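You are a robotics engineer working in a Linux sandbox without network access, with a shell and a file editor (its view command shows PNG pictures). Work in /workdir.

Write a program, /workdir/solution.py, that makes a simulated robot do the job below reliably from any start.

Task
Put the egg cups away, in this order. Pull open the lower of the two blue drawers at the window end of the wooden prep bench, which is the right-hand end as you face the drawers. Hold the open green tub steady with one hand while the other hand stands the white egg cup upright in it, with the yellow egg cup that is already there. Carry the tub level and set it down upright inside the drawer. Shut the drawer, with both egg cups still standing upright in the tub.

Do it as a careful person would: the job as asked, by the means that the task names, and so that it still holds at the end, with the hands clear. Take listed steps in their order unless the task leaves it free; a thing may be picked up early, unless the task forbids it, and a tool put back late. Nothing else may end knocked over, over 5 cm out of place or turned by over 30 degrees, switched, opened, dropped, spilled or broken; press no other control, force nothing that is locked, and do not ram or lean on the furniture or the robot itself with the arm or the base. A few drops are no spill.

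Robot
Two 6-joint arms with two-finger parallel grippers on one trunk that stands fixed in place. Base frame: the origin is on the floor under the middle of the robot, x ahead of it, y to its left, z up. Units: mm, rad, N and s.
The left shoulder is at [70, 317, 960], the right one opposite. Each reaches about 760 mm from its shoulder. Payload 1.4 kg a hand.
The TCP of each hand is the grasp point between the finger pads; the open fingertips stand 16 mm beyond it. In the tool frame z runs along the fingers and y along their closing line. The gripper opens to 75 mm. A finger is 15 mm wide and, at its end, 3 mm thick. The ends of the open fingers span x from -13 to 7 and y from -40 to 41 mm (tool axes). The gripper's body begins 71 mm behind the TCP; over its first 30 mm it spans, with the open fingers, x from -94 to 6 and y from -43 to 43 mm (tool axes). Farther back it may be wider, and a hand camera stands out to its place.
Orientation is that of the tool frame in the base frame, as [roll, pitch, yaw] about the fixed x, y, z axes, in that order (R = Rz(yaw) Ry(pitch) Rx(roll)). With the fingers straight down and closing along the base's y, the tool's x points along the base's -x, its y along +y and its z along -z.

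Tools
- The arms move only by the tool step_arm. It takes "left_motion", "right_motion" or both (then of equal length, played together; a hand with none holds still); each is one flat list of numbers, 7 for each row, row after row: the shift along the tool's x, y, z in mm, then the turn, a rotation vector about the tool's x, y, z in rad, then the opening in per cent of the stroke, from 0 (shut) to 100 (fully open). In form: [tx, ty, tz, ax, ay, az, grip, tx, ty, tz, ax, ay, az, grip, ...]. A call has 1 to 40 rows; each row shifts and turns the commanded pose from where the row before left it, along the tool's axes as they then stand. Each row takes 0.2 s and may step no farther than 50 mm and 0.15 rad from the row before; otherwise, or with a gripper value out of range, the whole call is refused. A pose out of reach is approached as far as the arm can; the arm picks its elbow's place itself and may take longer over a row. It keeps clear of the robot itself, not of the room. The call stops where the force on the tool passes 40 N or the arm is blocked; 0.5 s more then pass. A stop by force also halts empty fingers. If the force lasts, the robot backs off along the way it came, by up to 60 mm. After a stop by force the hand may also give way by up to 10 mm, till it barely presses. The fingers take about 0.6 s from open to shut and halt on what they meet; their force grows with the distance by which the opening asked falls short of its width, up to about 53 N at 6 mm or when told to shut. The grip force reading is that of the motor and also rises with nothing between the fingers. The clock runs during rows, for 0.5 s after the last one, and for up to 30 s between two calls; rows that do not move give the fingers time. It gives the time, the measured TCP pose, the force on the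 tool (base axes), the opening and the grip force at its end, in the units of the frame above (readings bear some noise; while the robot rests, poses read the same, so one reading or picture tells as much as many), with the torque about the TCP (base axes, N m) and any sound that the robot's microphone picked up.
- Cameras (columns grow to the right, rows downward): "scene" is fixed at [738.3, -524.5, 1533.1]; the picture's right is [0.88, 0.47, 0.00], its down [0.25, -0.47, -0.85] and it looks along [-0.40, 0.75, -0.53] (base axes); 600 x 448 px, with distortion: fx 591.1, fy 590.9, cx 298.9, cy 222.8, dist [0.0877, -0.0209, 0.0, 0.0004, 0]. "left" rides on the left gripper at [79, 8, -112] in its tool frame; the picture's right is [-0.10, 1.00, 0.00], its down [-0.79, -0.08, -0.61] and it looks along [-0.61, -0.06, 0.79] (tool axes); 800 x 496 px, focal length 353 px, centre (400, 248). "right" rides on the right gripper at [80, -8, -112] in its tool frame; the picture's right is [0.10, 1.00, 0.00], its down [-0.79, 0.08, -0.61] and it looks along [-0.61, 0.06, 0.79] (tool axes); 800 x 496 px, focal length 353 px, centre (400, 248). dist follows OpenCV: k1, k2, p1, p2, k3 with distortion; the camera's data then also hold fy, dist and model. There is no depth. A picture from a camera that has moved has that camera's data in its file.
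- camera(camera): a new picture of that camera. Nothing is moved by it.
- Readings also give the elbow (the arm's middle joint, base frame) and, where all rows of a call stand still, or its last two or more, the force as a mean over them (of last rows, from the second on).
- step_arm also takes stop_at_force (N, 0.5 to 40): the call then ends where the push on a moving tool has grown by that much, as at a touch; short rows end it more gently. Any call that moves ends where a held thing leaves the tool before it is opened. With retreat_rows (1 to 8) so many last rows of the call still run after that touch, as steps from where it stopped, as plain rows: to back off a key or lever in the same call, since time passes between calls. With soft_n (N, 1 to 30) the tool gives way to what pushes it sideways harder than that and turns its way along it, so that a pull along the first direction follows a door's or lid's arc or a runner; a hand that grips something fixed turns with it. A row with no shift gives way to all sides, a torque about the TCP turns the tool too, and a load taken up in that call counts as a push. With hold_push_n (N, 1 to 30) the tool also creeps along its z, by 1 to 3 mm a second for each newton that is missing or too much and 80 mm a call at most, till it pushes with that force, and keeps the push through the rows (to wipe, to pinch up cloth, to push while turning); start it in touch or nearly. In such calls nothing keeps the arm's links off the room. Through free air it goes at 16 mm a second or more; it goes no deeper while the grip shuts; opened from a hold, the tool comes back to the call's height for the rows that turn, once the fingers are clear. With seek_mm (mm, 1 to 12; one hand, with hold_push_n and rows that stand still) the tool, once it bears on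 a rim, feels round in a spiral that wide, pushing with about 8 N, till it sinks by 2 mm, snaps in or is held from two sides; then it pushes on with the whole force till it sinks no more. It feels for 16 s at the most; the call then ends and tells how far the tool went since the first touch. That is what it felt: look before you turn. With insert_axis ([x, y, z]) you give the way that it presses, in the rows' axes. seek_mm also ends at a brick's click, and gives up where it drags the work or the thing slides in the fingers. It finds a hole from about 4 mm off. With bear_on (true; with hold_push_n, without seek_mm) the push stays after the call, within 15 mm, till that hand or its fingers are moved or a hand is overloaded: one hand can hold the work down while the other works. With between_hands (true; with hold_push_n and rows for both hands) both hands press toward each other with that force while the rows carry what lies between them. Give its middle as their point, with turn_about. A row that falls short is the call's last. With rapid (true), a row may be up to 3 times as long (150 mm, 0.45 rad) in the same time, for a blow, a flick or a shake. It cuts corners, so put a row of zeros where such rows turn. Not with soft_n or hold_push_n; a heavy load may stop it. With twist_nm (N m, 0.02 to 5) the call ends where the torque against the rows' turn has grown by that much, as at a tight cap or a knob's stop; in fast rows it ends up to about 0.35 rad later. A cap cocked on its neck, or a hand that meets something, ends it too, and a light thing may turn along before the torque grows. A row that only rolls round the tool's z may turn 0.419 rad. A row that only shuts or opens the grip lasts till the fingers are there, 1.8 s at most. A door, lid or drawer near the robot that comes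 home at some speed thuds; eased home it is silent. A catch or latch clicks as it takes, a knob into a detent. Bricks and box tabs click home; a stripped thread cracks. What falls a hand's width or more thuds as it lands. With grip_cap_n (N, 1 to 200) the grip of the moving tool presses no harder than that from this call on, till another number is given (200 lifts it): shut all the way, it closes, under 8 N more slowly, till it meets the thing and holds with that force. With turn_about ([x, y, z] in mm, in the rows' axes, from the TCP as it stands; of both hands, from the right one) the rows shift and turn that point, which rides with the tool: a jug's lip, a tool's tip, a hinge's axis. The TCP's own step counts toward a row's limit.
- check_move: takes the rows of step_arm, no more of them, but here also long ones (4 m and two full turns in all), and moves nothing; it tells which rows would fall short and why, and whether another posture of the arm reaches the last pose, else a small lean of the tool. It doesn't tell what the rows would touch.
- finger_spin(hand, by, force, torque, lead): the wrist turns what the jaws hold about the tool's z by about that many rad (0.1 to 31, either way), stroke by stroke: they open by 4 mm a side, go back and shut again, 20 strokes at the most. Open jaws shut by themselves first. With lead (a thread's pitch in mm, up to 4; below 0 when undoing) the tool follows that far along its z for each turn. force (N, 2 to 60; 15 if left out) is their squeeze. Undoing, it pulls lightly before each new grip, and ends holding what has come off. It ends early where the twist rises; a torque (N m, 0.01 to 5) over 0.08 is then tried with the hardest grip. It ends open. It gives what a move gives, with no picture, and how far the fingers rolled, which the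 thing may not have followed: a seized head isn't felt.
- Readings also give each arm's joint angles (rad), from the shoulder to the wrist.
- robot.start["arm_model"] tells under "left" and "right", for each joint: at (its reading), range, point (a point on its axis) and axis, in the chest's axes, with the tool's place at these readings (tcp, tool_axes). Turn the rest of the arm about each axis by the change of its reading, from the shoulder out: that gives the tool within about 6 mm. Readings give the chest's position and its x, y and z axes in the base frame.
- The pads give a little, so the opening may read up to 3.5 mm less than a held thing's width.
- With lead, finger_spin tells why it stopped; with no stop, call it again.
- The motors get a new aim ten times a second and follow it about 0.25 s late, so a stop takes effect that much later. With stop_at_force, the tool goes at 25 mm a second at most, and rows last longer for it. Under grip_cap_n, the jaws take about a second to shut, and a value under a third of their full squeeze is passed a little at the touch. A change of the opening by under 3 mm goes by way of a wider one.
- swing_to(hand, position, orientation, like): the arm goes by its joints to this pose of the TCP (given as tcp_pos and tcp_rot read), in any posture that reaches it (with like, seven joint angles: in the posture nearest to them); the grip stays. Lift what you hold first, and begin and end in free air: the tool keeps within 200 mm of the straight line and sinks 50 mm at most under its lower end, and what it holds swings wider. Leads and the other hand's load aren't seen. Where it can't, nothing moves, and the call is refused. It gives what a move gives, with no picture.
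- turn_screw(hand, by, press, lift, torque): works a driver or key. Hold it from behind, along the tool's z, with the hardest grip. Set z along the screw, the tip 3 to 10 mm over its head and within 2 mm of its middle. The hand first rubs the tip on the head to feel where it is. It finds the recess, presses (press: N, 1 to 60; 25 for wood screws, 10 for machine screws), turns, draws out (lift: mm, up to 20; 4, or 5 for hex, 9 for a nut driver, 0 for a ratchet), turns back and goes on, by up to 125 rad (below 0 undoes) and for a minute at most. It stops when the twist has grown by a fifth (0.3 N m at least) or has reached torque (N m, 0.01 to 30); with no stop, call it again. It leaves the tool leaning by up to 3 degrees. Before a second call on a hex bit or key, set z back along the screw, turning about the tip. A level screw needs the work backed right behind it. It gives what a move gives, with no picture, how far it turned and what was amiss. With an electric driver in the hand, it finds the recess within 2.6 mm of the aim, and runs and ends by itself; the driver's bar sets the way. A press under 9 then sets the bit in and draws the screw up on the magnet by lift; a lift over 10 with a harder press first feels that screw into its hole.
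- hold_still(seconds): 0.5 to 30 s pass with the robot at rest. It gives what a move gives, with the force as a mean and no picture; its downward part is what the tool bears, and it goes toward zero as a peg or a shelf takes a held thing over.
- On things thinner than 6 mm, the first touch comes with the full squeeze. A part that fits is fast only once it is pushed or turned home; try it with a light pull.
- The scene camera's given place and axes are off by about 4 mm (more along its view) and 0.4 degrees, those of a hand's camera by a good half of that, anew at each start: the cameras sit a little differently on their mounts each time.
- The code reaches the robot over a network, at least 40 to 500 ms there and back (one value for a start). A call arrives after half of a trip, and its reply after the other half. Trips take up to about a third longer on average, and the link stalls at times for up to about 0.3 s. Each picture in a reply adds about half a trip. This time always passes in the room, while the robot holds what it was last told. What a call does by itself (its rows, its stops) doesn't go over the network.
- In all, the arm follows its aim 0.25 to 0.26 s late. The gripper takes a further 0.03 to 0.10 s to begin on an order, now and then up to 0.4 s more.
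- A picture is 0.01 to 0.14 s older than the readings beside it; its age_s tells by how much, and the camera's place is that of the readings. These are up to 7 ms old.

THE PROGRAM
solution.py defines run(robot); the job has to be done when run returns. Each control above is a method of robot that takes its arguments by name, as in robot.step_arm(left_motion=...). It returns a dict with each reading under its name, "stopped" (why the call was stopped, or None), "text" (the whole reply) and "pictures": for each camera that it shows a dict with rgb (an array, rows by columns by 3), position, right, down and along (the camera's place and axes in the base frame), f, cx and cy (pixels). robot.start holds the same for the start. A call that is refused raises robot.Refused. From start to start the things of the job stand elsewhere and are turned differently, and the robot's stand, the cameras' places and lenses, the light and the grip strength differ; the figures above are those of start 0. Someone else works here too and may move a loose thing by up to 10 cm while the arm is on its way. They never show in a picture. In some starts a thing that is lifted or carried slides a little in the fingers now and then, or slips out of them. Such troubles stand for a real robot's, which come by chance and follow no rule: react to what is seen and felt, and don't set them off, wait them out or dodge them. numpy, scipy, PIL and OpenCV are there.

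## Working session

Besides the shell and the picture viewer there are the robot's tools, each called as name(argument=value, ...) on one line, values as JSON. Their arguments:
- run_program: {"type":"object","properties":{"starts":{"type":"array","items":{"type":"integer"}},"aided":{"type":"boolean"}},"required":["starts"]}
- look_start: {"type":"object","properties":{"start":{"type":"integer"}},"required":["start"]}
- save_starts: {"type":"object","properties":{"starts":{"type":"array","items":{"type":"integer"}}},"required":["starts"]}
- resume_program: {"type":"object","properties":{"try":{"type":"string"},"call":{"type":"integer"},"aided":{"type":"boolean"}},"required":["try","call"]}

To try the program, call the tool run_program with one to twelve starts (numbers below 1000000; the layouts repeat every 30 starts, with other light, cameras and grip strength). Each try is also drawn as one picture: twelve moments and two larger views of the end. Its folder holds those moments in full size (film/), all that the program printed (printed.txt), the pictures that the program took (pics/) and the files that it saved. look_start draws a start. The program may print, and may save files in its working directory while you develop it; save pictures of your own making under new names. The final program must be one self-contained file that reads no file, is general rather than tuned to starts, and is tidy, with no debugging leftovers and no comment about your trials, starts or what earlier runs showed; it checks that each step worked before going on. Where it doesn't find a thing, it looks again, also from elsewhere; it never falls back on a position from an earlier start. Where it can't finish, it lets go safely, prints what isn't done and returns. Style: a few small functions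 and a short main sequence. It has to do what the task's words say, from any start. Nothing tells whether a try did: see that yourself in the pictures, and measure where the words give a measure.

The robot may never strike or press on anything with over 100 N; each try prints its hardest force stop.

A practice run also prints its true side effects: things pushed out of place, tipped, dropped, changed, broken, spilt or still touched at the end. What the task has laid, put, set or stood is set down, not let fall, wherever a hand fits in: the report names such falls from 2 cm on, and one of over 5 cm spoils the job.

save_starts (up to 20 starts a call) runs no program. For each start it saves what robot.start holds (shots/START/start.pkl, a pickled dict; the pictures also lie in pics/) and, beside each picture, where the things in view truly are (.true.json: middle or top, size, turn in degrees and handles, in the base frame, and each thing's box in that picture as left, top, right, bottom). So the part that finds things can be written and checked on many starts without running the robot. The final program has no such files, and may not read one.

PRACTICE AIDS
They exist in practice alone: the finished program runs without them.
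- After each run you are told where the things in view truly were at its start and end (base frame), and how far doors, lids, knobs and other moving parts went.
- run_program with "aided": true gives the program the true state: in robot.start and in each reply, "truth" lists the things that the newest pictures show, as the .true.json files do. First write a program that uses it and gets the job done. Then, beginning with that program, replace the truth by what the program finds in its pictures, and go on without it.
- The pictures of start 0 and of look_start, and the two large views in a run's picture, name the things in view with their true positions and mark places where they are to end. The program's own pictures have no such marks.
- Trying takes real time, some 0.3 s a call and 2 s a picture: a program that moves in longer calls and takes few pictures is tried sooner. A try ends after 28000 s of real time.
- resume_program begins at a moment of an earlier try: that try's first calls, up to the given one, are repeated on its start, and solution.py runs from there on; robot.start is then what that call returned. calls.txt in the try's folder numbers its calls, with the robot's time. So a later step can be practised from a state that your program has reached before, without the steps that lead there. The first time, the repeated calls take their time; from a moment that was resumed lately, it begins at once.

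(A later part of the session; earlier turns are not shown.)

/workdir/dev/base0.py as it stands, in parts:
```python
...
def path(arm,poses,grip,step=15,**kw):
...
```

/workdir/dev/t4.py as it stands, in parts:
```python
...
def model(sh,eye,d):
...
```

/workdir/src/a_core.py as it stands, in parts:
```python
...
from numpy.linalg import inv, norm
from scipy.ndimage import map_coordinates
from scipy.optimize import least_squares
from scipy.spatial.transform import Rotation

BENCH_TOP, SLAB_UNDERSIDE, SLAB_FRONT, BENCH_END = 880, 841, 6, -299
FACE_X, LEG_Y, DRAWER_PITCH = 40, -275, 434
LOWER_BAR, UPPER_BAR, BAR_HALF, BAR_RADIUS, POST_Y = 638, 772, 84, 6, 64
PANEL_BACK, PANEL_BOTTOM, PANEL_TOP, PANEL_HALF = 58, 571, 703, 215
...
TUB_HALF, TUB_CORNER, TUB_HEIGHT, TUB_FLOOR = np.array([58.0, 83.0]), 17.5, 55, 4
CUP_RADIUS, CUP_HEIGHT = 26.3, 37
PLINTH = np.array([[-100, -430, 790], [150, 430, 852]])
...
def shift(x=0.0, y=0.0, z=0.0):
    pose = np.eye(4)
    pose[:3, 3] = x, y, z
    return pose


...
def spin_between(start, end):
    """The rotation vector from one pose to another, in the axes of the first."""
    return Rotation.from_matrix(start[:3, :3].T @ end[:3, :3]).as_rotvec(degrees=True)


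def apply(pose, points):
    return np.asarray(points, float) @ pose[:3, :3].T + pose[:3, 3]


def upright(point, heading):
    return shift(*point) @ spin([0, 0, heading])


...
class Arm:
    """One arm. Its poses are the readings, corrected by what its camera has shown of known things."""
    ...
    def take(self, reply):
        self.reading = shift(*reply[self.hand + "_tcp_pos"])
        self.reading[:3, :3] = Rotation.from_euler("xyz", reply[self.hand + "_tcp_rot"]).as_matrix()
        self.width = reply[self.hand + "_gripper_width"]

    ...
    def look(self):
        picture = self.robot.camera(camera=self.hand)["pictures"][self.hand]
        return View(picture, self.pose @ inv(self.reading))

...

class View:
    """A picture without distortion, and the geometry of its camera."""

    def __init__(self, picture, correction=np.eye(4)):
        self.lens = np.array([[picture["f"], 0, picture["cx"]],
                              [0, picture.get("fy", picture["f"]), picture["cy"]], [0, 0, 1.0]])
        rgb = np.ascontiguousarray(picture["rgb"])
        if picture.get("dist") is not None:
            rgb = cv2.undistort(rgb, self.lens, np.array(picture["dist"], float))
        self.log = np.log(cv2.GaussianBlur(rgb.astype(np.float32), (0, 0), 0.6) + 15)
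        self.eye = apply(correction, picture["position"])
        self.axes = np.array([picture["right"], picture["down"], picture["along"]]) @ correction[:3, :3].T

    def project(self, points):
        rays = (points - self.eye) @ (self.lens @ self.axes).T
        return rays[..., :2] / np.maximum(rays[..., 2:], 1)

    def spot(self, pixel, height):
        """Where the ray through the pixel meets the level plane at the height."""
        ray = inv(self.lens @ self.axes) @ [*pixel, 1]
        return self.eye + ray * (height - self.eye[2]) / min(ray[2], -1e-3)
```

View /workdir/dev/m.png

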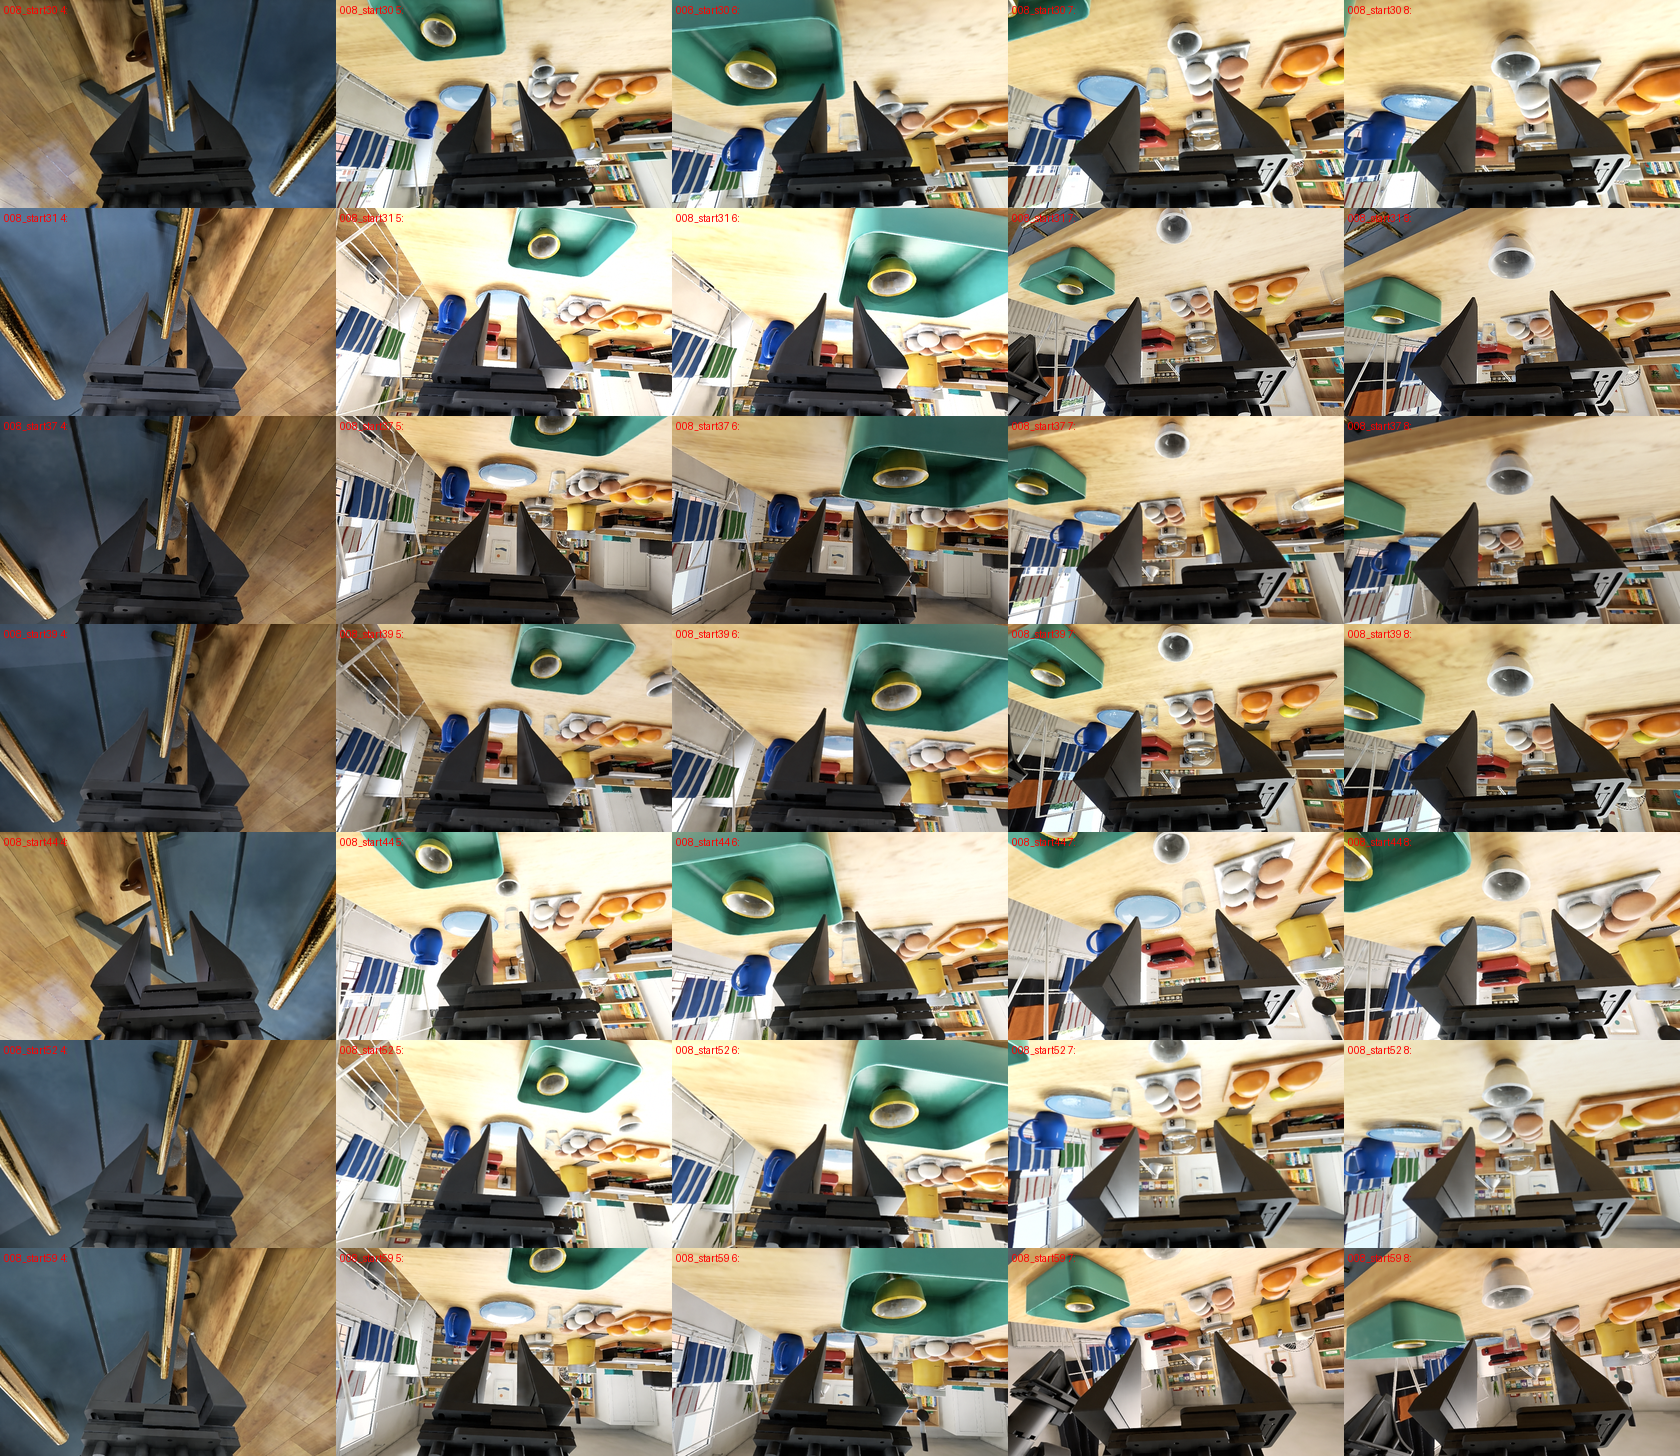

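```bash
cd /workdir && cat > dev/data.py <<'EOF'
import pickle,glob,json,cv2,numpy as np
def logs(pat):
    for d in sorted(glob.glob('/workdir/runs/'+pat)):
        try: X=pickle.load(open(d+'/log.pkl','rb'))
        except FileNotFoundError: continue
        for x in X:
            if x[2]['rgb'].ndim<3: x[2]['rgb']=cv2.imdecode(x[2]['rgb'],1)
        yield d.split('/')[-1],int(d.split('start')[-1]),X
def truth(n):
    n=n%30; n=43 if n==13 else n
    T=[t for f in sorted(glob.glob(f'/workdir/shots/{n}/pics/*.true.json')) for t in json.load(open(f))['things']]
    d=[t for t in T if t['name'].startswith('fourth')][0]; h=np.degrees(np.arctan2(-d['axis'][1],-d['axis'][0]))
    tub=[t for t in T if t['name']=='laundry pod tub'][0]['centre']
    cups=[t['centre'] for t in T if t['name']=='egg cup']
    w=[c for c in cups if c[2]<900]; y=[c for c in cups if c[2]>900]
    return dict(bench=(d['handles'][0][:2]+[0],h),tub=(tub[:2]+[880],h),cup=(w[0][:2]+[880],0) if w else None,yellow=(y[0][:2]+[884],0) if y else None)
def shots():
    for d in sorted(glob.glob('/workdir/shots/*'),key=lambda s:int(s.split('/')[-1])):
        s=pickle.load(open(d+'/start.pkl','rb')); yield int(d.split('/')[-1]),s.get('pictures',s)
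def mont(ims,cols,out='/workdir/dev/m.png'):
    h=max(i.shape[0] for i in ims); w=max(i.shape[1] for i in ims); M=np.zeros((h*((len(ims)+cols-1)//cols),w*cols,3),np.uint8)
    for k,i in enumerate(ims): M[k//cols*h:k//cols*h+i.shape[0],k%cols*w:k%cols*w+i.shape[1]]=i
    cv2.imwrite(out,M[...,::-1])
def crop(rgb,c,r,size):
    return cv2.warpAffine(rgb,np.array([[size/2/r,0,size/2-c[0]*size/2/r],[0,size/2/r,size/2-c[1]*size/2/r]]),(size,size),flags=cv2.INTER_CUBIC)
EOF
cat > dev/z1.py <<'EOF'
import sys; sys.path[:0]=['dev','src']
from data import *; from a_core import *
ims=[]
for d,n,X in logs('008*'):
    print(n,[round(X[i][2]['f']) for i in(0,1,2)],X[1][2]['rgb'].shape,X[1][2].get('dist'),end='; ')
    c=np.array(truth(n)['cup'][0])+[0,0,25]
    for i in(0,7,8):
        p=X[i][2]; v=View(p); rgb=p['rgb'] if p.get('dist') is None else cv2.undistort(p['rgb'],v.lens,np.array(p['dist']))
        ims.append(crop(rgb,v.project(c),50*p['f']/norm(c-v.eye),170))
mont(ims,9)
EOF
python dev/z1.py
```

```text
30 [527, 353, 353] (496, 800, 3) None; 31 [591, 353, 353] (496, 800, 3) None; 35 [591, 353, 353] (496, 800, 3) None; 37 [591, 353, 353] (496, 800, 3) None; 39 [591, 353, 353] (496, 800, 3) None; 41 [541, 353, 353] (496, 800, 3) None; 44 [591, 353, 353] (496, 800, 3) None; 49 [591, 353, 353] (496, 800, 3) None; 51 [591, 353, 353] (496, 800, 3) None; 52 [591, 353, 353] (496, 800, 3) None; 56 [591, 353, 353] (496, 800, 3) None; 59 [591, 353, 353] (496, 800, 3) None; 
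```

View /workdir/dev/m.png

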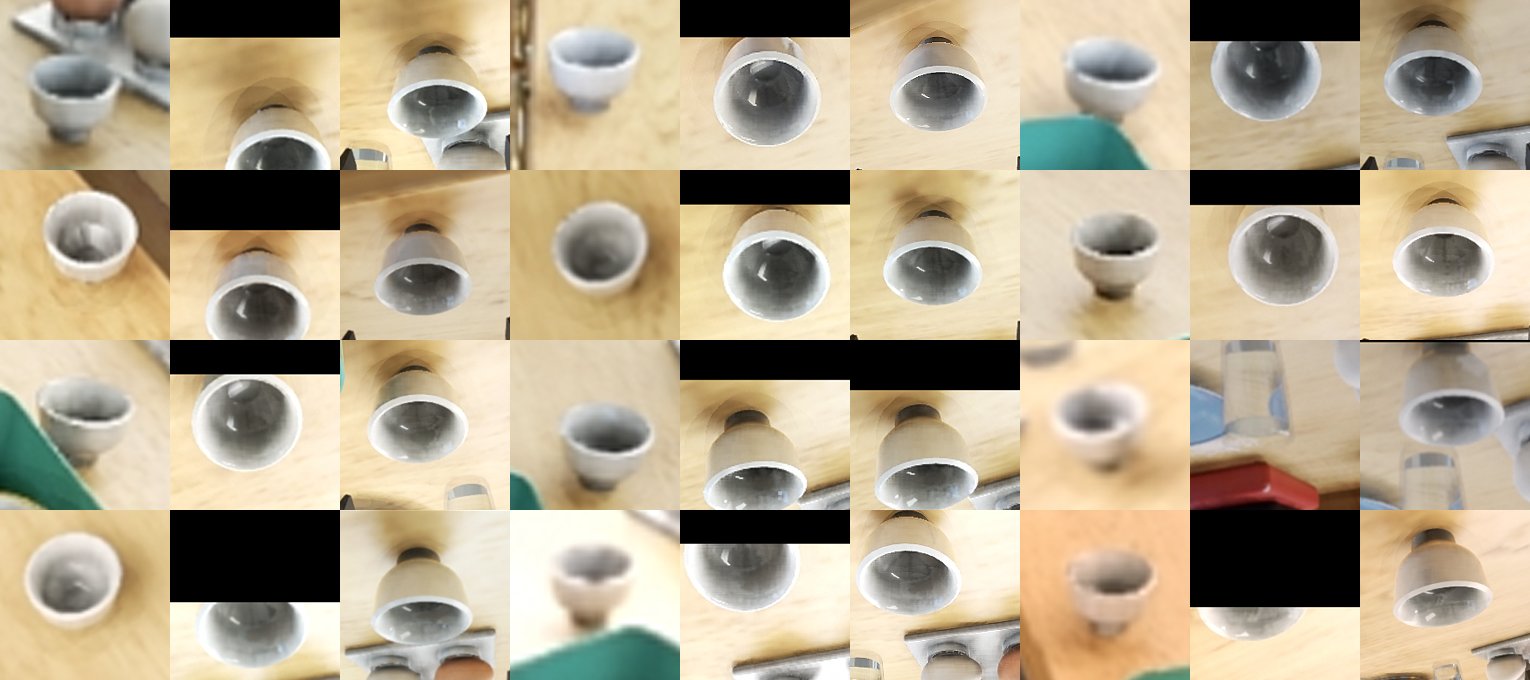

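```bash
cd /workdir && python - <<'EOF'
s=open('src/a_core.py').read()
s=s[:s.index('class View:')].rstrip()+'\n'
s=s.replace("return View(picture, self.pose @ inv(self.reading))","return View(picture, self)")
open('src/a_core.py','w').write(s)
EOF
cat > src/b_vision.py <<'EOF'


# ---------------------------------------------------------------- seeing
# A model gives, for an eye in the thing's frame, points on the thing's edges. Each comes with a second
# point further along the edge and with the change of colour from the edge's left to its right.

BLUER, GREENER = np.array([-2.0, 0, 2]), np.array([-3.0, 3, 0])
MORE_RED, MORE_BLUE = np.array([4.0, 0, 0]), np.array([0, 0, 4.0])


def edge(start, end, change, count):
    points = np.linspace(start, end, count)
    return np.stack([points, points + (points[-1] - points[0]) / norm(points[-1] - points[0]), [change] * count], 1)


def loop(half, corner, height, change, count):
    """A level rectangle with round corners, run round so that its outside is on the right."""
    angles = np.linspace(0.001, 2 * np.pi + 0.001, 361)
    rays = np.stack([np.cos(angles), np.sin(angles)], 1)
    line = np.sign(rays) * (half - corner) + corner * rays
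    marks = np.cumsum([0, *norm(np.diff(line, axis=0), axis=1)])
    places = np.linspace(0, marks[-1], count, endpoint=False)[:, None] + [0, 1]
    points = np.stack([np.interp(places, marks, axis) for axis in line.T] + [np.full(places.shape, height)], -1)
    return np.concatenate([points, np.tile(change, (count, 1, 1))], 1)


def faces(edges, eye, flare):
    """Which points of a loop lie on a side that is turned to the eye."""
    normals = np.cross(edges[:, 1] - edges[:, 0], [0, 0, 1]) - [0, 0, flare]
    return np.sum(normals * (eye - edges[:, 0]), 1) > 0


def bar_model(eye, y=0, z=LOWER_BAR, count=24):
    middle, half = np.array([0, y, z]), np.array([0, BAR_HALF, 0])
    side = np.cross(half, eye - middle)
    side *= BAR_RADIUS / norm(side)
    edges = []
    for way in (1, -1):
        edges.append(edge(middle + way * (side - half), middle + way * (side + half), BLUER, count))
        edges.append(edge(middle + way * (half + side / 2), middle + way * (half - side / 2), BLUER, count // 8))
    return np.vstack(edges)


def bench_model(eye):
    slab = SLAB_FRONT if eye[2] > SLAB_UNDERSIDE else FACE_X
    inner = FACE_X + (LEG_WIDTH if eye[1] > LEG_Y + LEG_WIDTH else 0)
    return np.vstack([
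        edge([slab, 700, SLAB_UNDERSIDE], [slab, LEG_Y + 40, SLAB_UNDERSIDE], BLUER, 50),
        edge([FACE_X, -PANEL_HALF, PANEL_BOTTOM], [FACE_X, 700, PANEL_BOTTOM], BLUER, 50),
        edge([FACE_X, LEG_Y, 800], [FACE_X, LEG_Y, 150], BLUER, 36),
        edge([inner, LEG_Y + LEG_WIDTH, 150], [inner, LEG_Y + LEG_WIDTH, 480], BLUER, 12),
        *(bar_model(eye, y, z, 8 if y else 24) for y in (0, DRAWER_PITCH) for z in (LOWER_BAR, UPPER_BAR))])


def tub_model(eye):
    top = loop(TUB_HALF + 2, TUB_CORNER + 2, TUB_HEIGHT, -GREENER, 60)
    bottom = loop(TUB_HALF - 5.4, 15, 0, -GREENER, 60)
    return np.vstack([loop(TUB_HALF, TUB_CORNER, TUB_HEIGHT, MORE_RED, 80),
                      top[~faces(top, eye, 0.13)], bottom[faces(bottom, eye, 0.13)]])


def cup_model(eye, rim=MORE_BLUE):
    return np.vstack([loop(CUP_MOUTH, CUP_MOUTH, CUP_HEIGHT, rim, 40),
                      loop(CUP_RADIUS, CUP_RADIUS, CUP_HEIGHT, -rim, 20)])


def yellow_model(eye):
    return cup_model(eye, -BLUER)


class View:
    """A picture without distortion and without the gripper, and the geometry of its camera."""

    def __init__(self, picture, arm=None):
        lens = np.array([[picture["f"], 0, picture["cx"]], [0, picture.get("fy", picture["f"]), picture["cy"]], [0, 0, 1.0]])
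        correction = arm.pose @ inv(arm.reading) if arm else np.eye(4)
        self.focus, self.eye = picture["f"], apply(correction, picture["position"])
        self.matrix = lens @ [picture["right"], picture["down"], picture["along"]] @ correction[:3, :3].T
        rgb = cv2.undistort(picture["rgb"].astype(np.float32), lens, np.array(picture.get("dist") or [0.0] * 5))
        self.log = np.log(cv2.GaussianBlur(rgb, (0, 0), 0.6) + 15)
        for way in (1, -1) if arm else ():
            finger = [[x, way * (arm.width / 2 + y), z] for x, y, z in FINGER]
            for part in finger, PALM:
                outline = cv2.convexHull(np.int32(self.project(apply(arm.pose, part))))
                cv2.fillConvexPoly(self.log, outline, [np.nan] * 3)

    def project(self, points):
        rays = (points - self.eye) @ self.matrix.T
        return rays[..., :2] / np.maximum(rays[..., 2:], 1)

    def across(self, poses, edges):
        """The pixels of the edges' points at the poses, and the directions to the edges' right."""
        points = np.einsum("...ij,nkj->...nki", poses[..., :3, :3], edges[:, :2], optimize=True)
        pixels = self.project(points + poses[..., None, None, :3, 3])
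        normals = (pixels[..., 1, ::-1] - pixels[..., 0, ::-1]) * [-1, 1]
        return pixels[..., 0, :], normals / (norm(normals, axis=-1, keepdims=True) + 1e-9)

    def contrast(self, pixels, step, edges):
        """How much the colour changes across the pixels as it should at the edges; nan where hidden."""
        right, left = (cv2.remap(self.log, np.float32(pixels + way * step), None, cv2.INTER_LINEAR,
                                 borderValue=[np.nan] * 3) for way in (1, -1))
        return np.sum((right - left) * edges[:, 2], -1)


def varied(guess, eye, changes):
    """The guess changed by x, y, z, a turn about itself, and two tilts of the camera about the eye."""
    changes = np.atleast_2d(changes)
    turns = Rotation.from_rotvec(changes[:, 3:4] * [0, 0, 1], degrees=True)
    tilts = Rotation.from_rotvec(changes[:, [4, 5, 5]] * [1, 1, 0], degrees=True)
    poses = np.tile(guess, (len(changes), 1, 1))
    poses[:, :3, :3] = (tilts * turns).as_matrix() @ guess[:3, :3]
    poses[:, :3, 3] = eye + tilts.apply(guess[:3, 3] + changes[:, :3] - eye)
    return poses


def fit(view, model, guess, spread, grain):
    """Search round the guess, from the grain in mm down to pixels, then snap the model to the edges.

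    Gives the pose as seen, that pose without the camera's errors, and the share of edges that match."""
    random, spread, best = np.random.default_rng(0), np.array(spread, float), np.zeros((1, 6))

    def edges_at(change):
        return model(apply(inv(varied(guess, view.eye, change * spread)[0]), view.eye))

    for count, size in zip([6000] + [700] * 7, 0.5 ** np.array([0, 2, 2, 3, 3, 4, 5, 6])):
        trials = np.vstack([best, random.choice(best, count) + size * random.normal(size=(count, 6))])
        edges, poses = edges_at(best[0]), varied(guess, view.eye, trials * spread)
        pixels, normals = view.across(poses, edges)
        width = grain * np.sqrt(size) * view.focus / norm(apply(guess, edges[:, 0].mean(0)) - view.eye)
        scores = np.nan_to_num(np.tanh(view.contrast(pixels, max(width, 1.2) * normals, edges))).mean(1)
        best = trials[np.argsort(0.004 * np.sum(trials ** 2, 1) - scores)[:30]]

    change = best[0]
    for reach in np.array([4, 2, 1, 1]) * np.clip(width / 3, 0.7, 2.5) + 0.5:
        edges, steps = edges_at(change), np.linspace(-reach, reach, 21)
        pixels, normals = view.across(varied(guess, view.eye, change * spread), edges)
        profiles = view.contrast(pixels + steps[:, None, None] * normals, normals, edges)
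        shown, profiles = ~np.isnan(profiles).any(0), np.nan_to_num(profiles)
        weights = np.clip(profiles - 0.7 * profiles.max(0), 0, None) + 1e-9
        found = pixels[0] + normals[0] * (steps @ weights / weights.sum(0))[:, None]
        sure = shown & (profiles.max(0) > 0.25)

        def misses(change):
            pixels, _ = view.across(varied(guess, view.eye, change * spread), edges)
            return np.concatenate([np.sum((pixels - found) * normals, -1)[0] * sure, change * 0.5])

        change = least_squares(misses, change, loss="cauchy", f_scale=reach / 3, max_nfev=10).x
    matches = np.sum(sure & (abs(misses(change)[:-6]) < 1.5)) / max(shown.sum(), 0.35 * len(edges))
    return (*varied(guess, view.eye, change * spread * [[1] * 6, [1, 1, 0, 1, 0, 0]]), matches)
EOF
python - <<'EOF'
s=open('/workdir/src/a_core.py').read()
s=s.replace("FACE_X, LEG_Y, DRAWER_PITCH = 40, -275, 434","FACE_X, LEG_Y, LEG_WIDTH, DRAWER_PITCH = 40, -275, 57, 434")
s=s.replace("CUP_RADIUS, CUP_HEIGHT = 26.3, 37","CUP_RADIUS, CUP_MOUTH, CUP_HEIGHT = 26.3, 22.5, 37\nFINGER = [[x, y, 18] for x in (-8, 8) for y in (-2, 5)] + [[x, y, -62] for x in (-40, 9) for y in (-2, 26)]\nPALM = list(itertools.product((-60, 12), (-50, 50), (-60, -100)))")
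open('/workdir/src/a_core.py','w').write(s)
EOF
cat >> dev/data.py <<'EOF'
import sys
G={}
exec(open('/workdir/src/a_core.py').read()+open('/workdir/src/b_vision.py').read(),G); globals().update({k:v for k,v in G.items() if k[0]!='_'})
class FA:
    def __init__(s,x):
        s.hand=x[1]; Arm.take(s,x[3]['last']); s.pose=x[3]['corr']@s.reading
def view(x):
    v=View(x[2],FA(x) if x[1]!='scene' else None); v.rgb=np.uint8(np.clip(np.nan_to_num(np.exp(v.log)-15,nan=128),0,255)); return v
def draw(v,model,pose,col=(255,0,0),im=None):
    im=v.rgb.copy() if im is None else im
    for p in v.project(apply(pose,model(apply(inv(pose),v.eye))[:,0])): cv2.circle(im,np.int32(np.clip(p,-9,900)*8),10,col,-1,cv2.LINE_AA,3)
    return im
def label(im,t): cv2.putText(im,t,(3,14),0,.5,(255,0,255),1,cv2.LINE_AA); return im
np.set_printoptions(precision=1,suppress=True,linewidth=200)
EOF
cat > dev/z2.py <<'EOF'
import sys,time; sys.path[:0]=['dev']
from data import *
ims=[]
for d,n,X in logs('008*'):
    B=upright(*truth(n)['bench']); o=str(n)
    for i in(1,2):
        v=view(X[i]); t=time.time()
        seen,lev,q=fit(v,bench_model,upright([520,80,0],15),[70,220,7,22,2.5,2.5],40)
        e=apply(B@inv(seen),v.eye)-v.eye
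        o+=' | q %.2f eye %s rot %s %.1fs'%(q,e,spin_between(B,seen),time.time()-t)
        ims.append(label(cv2.resize(draw(v,bench_model,seen),None,fx=.5,fy=.5,interpolation=cv2.INTER_AREA),'%d %.2f'%(n,q)))
    print(o)
mont(ims,4)
EOF
python dev/z2.py
```

```text
<string>:192: RuntimeWarning: invalid value encountered in divide
Traceback (most recent call last):
  File "/workdir/dev/z2.py", line 8, in <module>
    seen,lev,q=fit(v,bench_model,upright([520,80,0],15),[70,220,7,22,2.5,2.5],40)
               ~~~^^^^^^^^^^^^^^^^^^^^^^^^^^^^^^^^^^^^^^^^^^^^^^^^^^^^^^^^^^^^^^^
  File "<string>", line 326, in fit
ValueError: Residuals are not finite in the initial point.
```

View /workdir/dev/m.png

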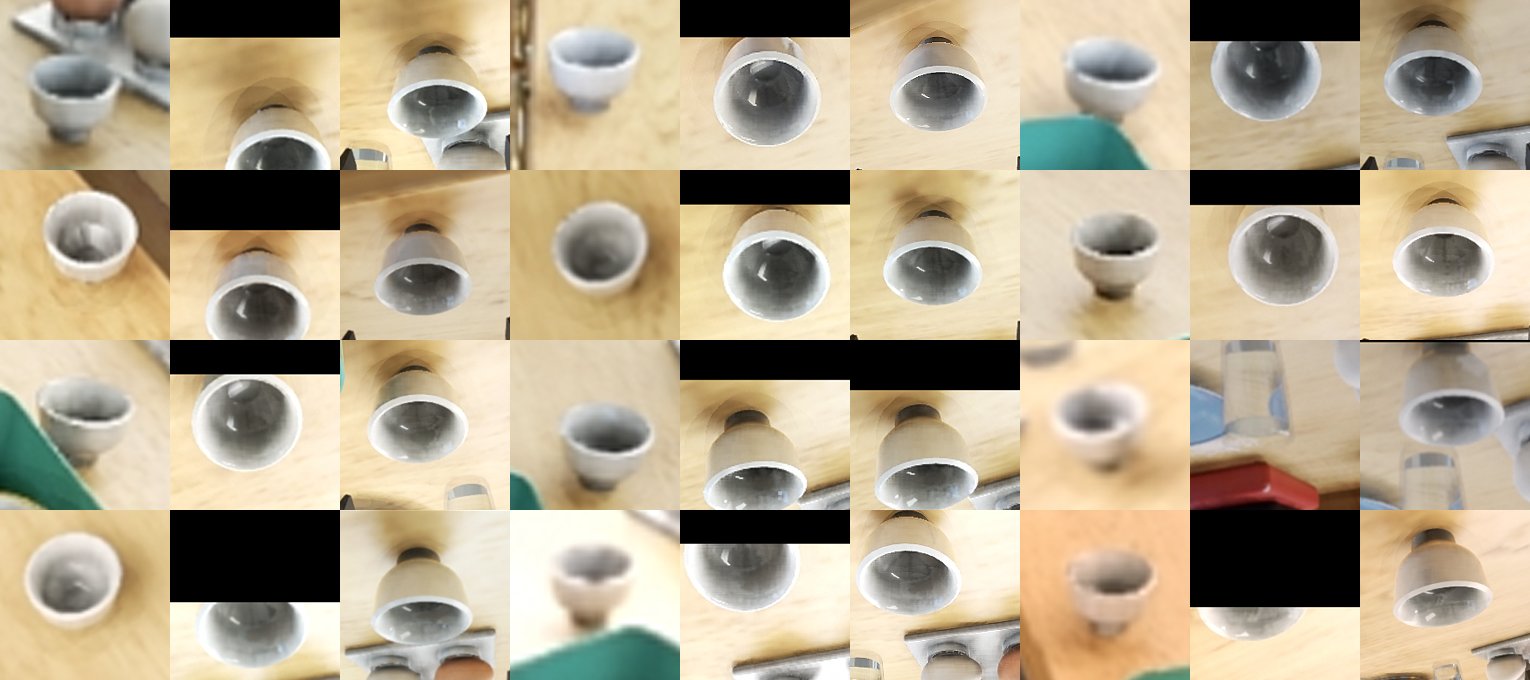

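```bash
cd /workdir && python - <<'EOF'
s=open('src/b_vision.py').read()
s=s.replace("""    points = np.linspace(start, end, count)
    return np.stack([points, points + (points[-1] - points[0]) / norm(points[-1] - points[0]), [change] * count], 1)""","""    points, way = np.linspace(start, end, count), np.subtract(end, start)
    return np.stack([points, points + way / norm(way), [change] * count], 1)""")
open('src/b_vision.py','w').write(s)
EOF
python dev/z2.py
```

```text
30 | q 0.88 eye [ 7.   1.4 -6.2] rot [-0.  -1.7 -1. ] 5.0s | q 1.00 eye [16.2 24.2  5.7] rot [-2.2 -4.   0.4] 4.8s
31 | q 0.91 eye [  0.2 -12.1  -5.2] rot [-0.   0.8 -2.1] 4.3s | q 0.94 eye [ 8.  -2.5 -7.4] rot [ 0.5  0.2 -2.3] 3.8s
35 | q 0.85 eye [-1.5  1.9 -7.5] rot [ 3.   1.7 -1.4] 3.9s | q 0.98 eye [12.6 26.2  3.3] rot [-2.6 -0.5  0.1] 4.5s
37 | q 0.92 eye [-0.1 -8.6  5.5] rot [ 1.1 -2.6 -2. ] 4.0s | q 0.98 eye [11.2  2.5 -5.5] rot [-0.9 -1.  -1. ] 4.4s
39 | q 0.90 eye [ 6.8  2.5 -3.9] rot [ 4.7 -0.2 -0.1] 3.8s | q 0.88 eye [13.3  4.  -9.1] rot [-0.2 -0.6 -1.1] 3.9s
41 | q 0.89 eye [-1.7  4.7 -7.9] rot [ 2.3 -0.5 -1.6] 3.1s | q 0.99 eye [12.1 26.4 13.1] rot [ 0.4  0.4 -0.4] 3.9s
44 | q 0.86 eye [  4.    6.6 -10.3] rot [0.5 2.2 2.5] 4.1s | q 0.93 eye [ 16.2 -15.    0.5] rot [ 1.  -1.6 -5.2] 4.0s
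49 | q 0.92 eye [ 2.5 -0.4 -3.3] rot [-3.4 -1.6  1.7] 4.4s | q 0.90 eye [-0.   4.9 -1.8] rot [ 1.   0.2 -0.6] 4.8s
51 | q 0.89 eye [-0.8 -1.7 -3.1] rot [-0.4  2.7  1.2] 4.4s | q 0.92 eye [ 6.2 -0.5 -4. ] rot [-0.7  1.4 -0.2] 4.8s
52 | q 0.85 eye [ 7.2  2.7 -5.8] rot [ 0.5 -1.  -1. ] 4.2s | q 0.77 eye [-5.1 27.1  4.6] rot [ 2.2 -0.9 -1. ] 4.4s
56 | q 0.88 eye [  0.6   1.1 -14.2] rot [ 4.5  3.6 -0.7] 3.8s | q 0.94 eye [22.3 29.3 16.9] rot [-1.4 -3.3 -1.9] 4.1s
59 | q 0.96 eye [-4.9  0.2 -0.7] rot [-3.9  2.1  3.1] 3.8s | q 0.97 eye [ 8.5  4.4 -2. ] rot [-1.  -0.8  1.4] 4.1s
```

View /workdir/dev/m.png

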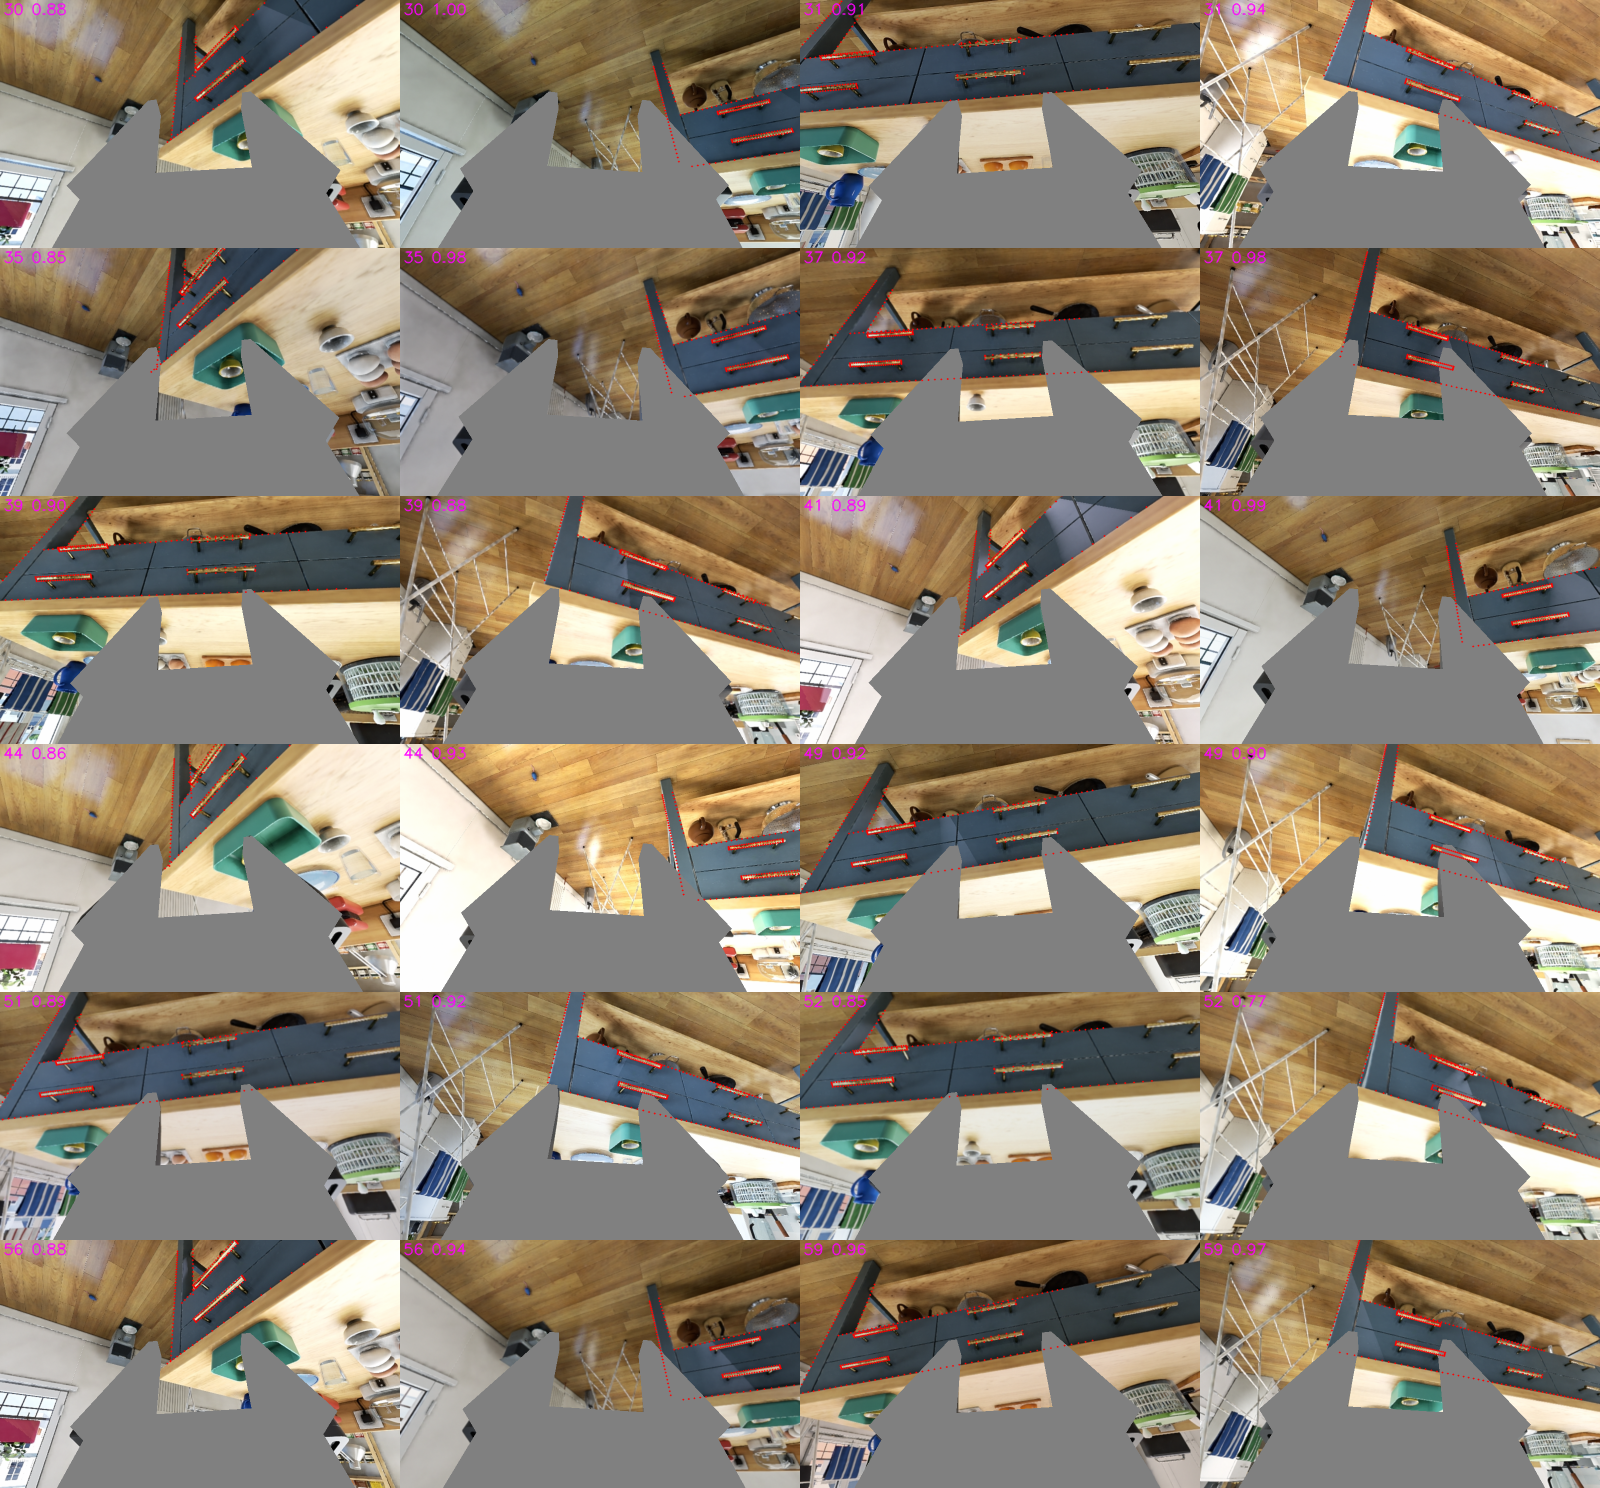

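```bash
cd /workdir && python - <<'EOF'
s=open('src/b_vision.py').read()
a=s.index('    def across('); b=s.index('def varied(')
s=s[:a]+'''    def across(self, poses, edges):
        """The pixels of the edges' points at the poses, and the directions to the edges' right, as complex numbers."""
        cameras = np.float32(self.matrix @ (shift(*-self.eye) @ poses)[:, :3])
        points = np.float32(np.insert(edges[:, :2], 3, 1, axis=2)).transpose(1, 2, 0)
        here, ahead = ((rays[:, 0] + 1j * rays[:, 1]) / np.maximum(rays[:, 2], 1) for rays in cameras @ points[:, None])
        return here, 1j * (ahead - here) / (abs(ahead - here) + 1e-9)

    def contrast(self, pixels, step, edges):
        """How much the colour changes across the pixels as it should at the edges; nan where hidden."""
        right, left = (cv2.remap(self.log, np.float32(side.real), np.float32(side.imag), cv2.INTER_LINEAR,
                                 borderValue=[np.nan] * 3) for side in (pixels + step, pixels - step))
        return np.einsum("knc,nc->kn", right - left, np.float32(edges[:, 2]))


'''+s[b:]
s=s.replace("pixels + steps[:, None, None] * normals, normals","pixels + steps[:, None] * normals, normals")
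s=s.replace("found = pixels[0] + normals[0] * (steps @ weights / weights.sum(0))[:, None]","found = pixels + normals * (steps @ weights / weights.sum(0))")
s=s.replace("np.sum((pixels - found) * normals, -1)[0] * sure","((pixels - found) * normals.conj()).real[0] * sure")
s=s.replace('change = least_squares(misses, change, loss="cauchy", f_scale=reach / 3, max_nfev=10).x','''for _ in range(3):
            miss = misses(change)
            weights = 1 / np.sqrt(1 + np.where(np.arange(len(miss)) < len(edges), 3 * miss / reach, 0) ** 2)
            slopes = np.stack([misses(change + 0.02 * axis) - miss for axis in np.eye(6)], 1) / 0.02
            change = change - np.linalg.lstsq(slopes * weights[:, None], miss * weights, rcond=None)[0]''')
a=s.index("        def misses"); b=s.index("    return (*varied")
s=s[:a]+'''        for _ in range(3):
            moved, _ = view.across(varied(guess, view.eye, (change + 0.02 * np.eye(7, 6, -1)) * spread), edges)
            misses = ((moved - found) * normals.conj()).real
            slopes, trust = (misses[1:] - misses[0]) / 0.02, sure / (1 + (3 * misses[0] / reach) ** 2)
            change = change - inv(slopes * trust @ slopes.T + STIFF * np.eye(6)) @ (slopes * trust @ misses[0] + STIFF * change)
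    matches = np.sum(sure & (abs(misses[0]) < 1.5)) / max(shown.sum(), 0.35 * len(edges))
'''+s[b:]
s=s.replace("MORE_RED, MORE_BLUE =","STIFF = 2.0\nMORE_RED, MORE_BLUE =")
s=s.replace("max(width, 1.2) * normals","float(max(width, 1.2)) * normals")
open('src/b_vision.py','w').write(s)
s=open('src/a_core.py').read().replace("from scipy.ndimage import map_coordinates\nfrom scipy.optimize import least_squares\n","")
open('src/a_core.py','w').write(s)
EOF
python dev/z2.py
cat > dev/z3.py <<'EOF'
import sys,time; sys.path[:0]=['dev']
from data import *
ims=[]
for d,n,X in logs('008*'):
    B=upright(*truth(n)['bench']); o=str(n)
    for i in(3,4):
        v=view(X[i]); t=time.time(); P=FA(X[i]).pose
        seen,lev,q=fit(v,bench_model,B@shift(8,-8),[12,12,7,3,2.5,2.5],14)
        e=apply(B@inv(seen),P[:3,3])-P[:3,3]
        o+=' | q %.2f tcp %s rot %s %.1fs'%(q,e,spin_between(B,seen),time.time()-t)
        ims.append(label(cv2.resize(draw(v,bench_model,seen),None,fx=.5,fy=.5,interpolation=cv2.INTER_AREA),'%d %.2f'%(n,q)))
    print(o)
mont(ims[:16],4)
EOF
python dev/z3.py
```

```text
30 | q 0.88 eye [ 6.1  0.8 -5.3] rot [-0.  -1.7 -1. ] 1.0s | q 1.00 eye [14.7 21.   1.4] rot [-2.3 -3.6  0.4] 0.8s
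31 | q 0.91 eye [ -0.  -12.1  -4.9] rot [-0.1  0.8 -2.1] 0.8s | q 0.94 eye [ 7.9 -2.  -7.3] rot [ 0.6  0.2 -2.3] 1.0s
35 | q 0.84 eye [-1.8  1.3 -6.1] rot [ 2.9  1.7 -1.4] 0.9s | q 0.98 eye [12.3 25.3  1.9] rot [-2.6 -0.4  0. ] 0.8s
37 | q 0.93 eye [ 0.9 -9.3  5.1] rot [ 1.1 -2.6 -2. ] 0.9s | q 0.98 eye [10.4  2.3 -4.7] rot [-0.9 -1.  -1. ] 0.7s
39 | q 0.90 eye [ 6.5  2.2 -3.5] rot [ 4.7 -0.2 -0.1] 0.9s | q 0.88 eye [12.6  4.2 -8.7] rot [-0.2 -0.6 -1.1] 0.7s
41 | q 0.88 eye [-1.7  3.3 -6.8] rot [ 2.2 -0.5 -1.6] 0.7s | q 0.99 eye [ 8.9 22.4  6. ] rot [ 0.4  0.9 -0.4] 0.8s
44 | q 0.85 eye [-1.2  8.  -5.1] rot [0.4 2.3 2.5] 0.7s | q 0.93 eye [ 16.1 -16.5  -0.4] rot [ 1.  -1.5 -5.3] 0.7s
49 | q 0.92 eye [ 2.3 -0.5 -3.2] rot [-3.4 -1.6  1.7] 0.9s | q 0.91 eye [ 0.5  4.7 -2.4] rot [ 1.   0.2 -0.6] 0.8s
51 | q 0.90 eye [-1.3 -2.9 -2.5] rot [-0.5  2.6  1.2] 0.8s | q 0.92 eye [ 6.5 -0.3 -3.7] rot [-0.6  1.3 -0.2] 1.0s
52 | q 0.86 eye [ 7.9  0.8 -5.8] rot [ 0.4 -1.  -1.1] 0.8s | q 0.76 eye [-4.8 25.9  3.9] rot [ 2.2 -0.9 -1.1] 0.8s
56 | q 0.86 eye [  1.   -0.1 -11.7] rot [ 4.3  3.6 -0.7] 0.8s | q 0.95 eye [19.3 22.5  4. ] rot [-1.4 -2.3 -2.1] 0.6s
59 | q 0.96 eye [-4.9  2.9 -1. ] rot [-3.8  2.1  3.2] 0.6s | q 0.96 eye [ 8.4  4.5 -1.9] rot [-1.  -0.8  1.4] 0.9s
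30 | q 0.88 tcp [-6.6  7.8 -2.3] rot [-0.1  0.2  1.2] 0.9s | q 0.82 tcp [-3.7  6.9 -2.6] rot [-0.2 -0.5  1.1] 0.6s
31 | q 0.89 tcp [-2.4 -6.7 -4.5] rot [ 2.1  3.5 -2.3] 0.6s | q 0.82 tcp [ 3.3 -6.3 -1.3] rot [ 1.8  0.7 -2.1] 0.7s
35 | q 0.84 tcp [-12.6  -2.3   5. ] rot [ 4.5  0.3 -0.3] 0.7s | q 0.82 tcp [-12.2  -1.    5.9] rot [4.5 1.2 0.3] 0.7s
37 | q 0.95 tcp [-1.  -9.2 -9. ] rot [ 1.3  1.2 -2. ] 1.0s | q 0.70 tcp [ 5.3 -3.5 -7.7] rot [ 1.9 -1.3 -0.5] 0.8s
39 | q 0.89 tcp [ 4.  -4.7 -3.6] rot [ 1.4 -0.2 -0.8] 0.8s | q 0.81 tcp [ 5.5 -7.6 -3.2] rot [ 1.  -0.6 -1.3] 0.8s
41 | q 0.85 tcp [-6.6  4.8 -0.9] rot [ 2.8 -0.5 -0.9] 0.6s | q 0.80 tcp [-6.   6.5 -0.8] rot [ 2.7 -0.1  0.3] 0.7s
44 | q 0.89 tcp [-6.1  1.9  2.9] rot [-0.1  2.   3. ] 0.8s | q 0.79 tcp [-2.9  0.4  4.3] rot [-0.5  1.6  2.7] 0.8s
49 | q 0.87 tcp [-3.6 -7.5  3.3] rot [1.6 0.7 0.2] 0.6s | q 0.77 tcp [-4.3  6.2  3.4] rot [ 0.8  0.8 -1. ] 0.7s
51 | q 0.89 tcp [-1.6 -4.4  4.9] rot [-0.7  0.8 -0.5] 0.7s | q 0.83 tcp [-0.9 -8.1  5.1] rot [-1.  1. -1.] 0.7s
52 | q 0.82 tcp [ -2.4 -20.1  -2.5] rot [ 3.4  2.2 -1.9] 0.7s | q 0.78 tcp [ 2.6  2.7 -1.4] rot [ 2.7 -0.1 -1.9] 0.6s
56 | q 0.85 tcp [-6.  -0.2  3.2] rot [5.9 1.2 0.2] 0.6s | q 0.84 tcp [-7.9  3.5  5.9] rot [5.8 2.4 0.9] 0.7s
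59 | q 0.84 tcp [-2.3 -9.  -6.2] rot [-1.1  1.4 -0.2] 0.6s | q 0.79 tcp [ 1.1 -8.4 -4. ] rot [-0.9 -0.4  0.3] 0.7s
```

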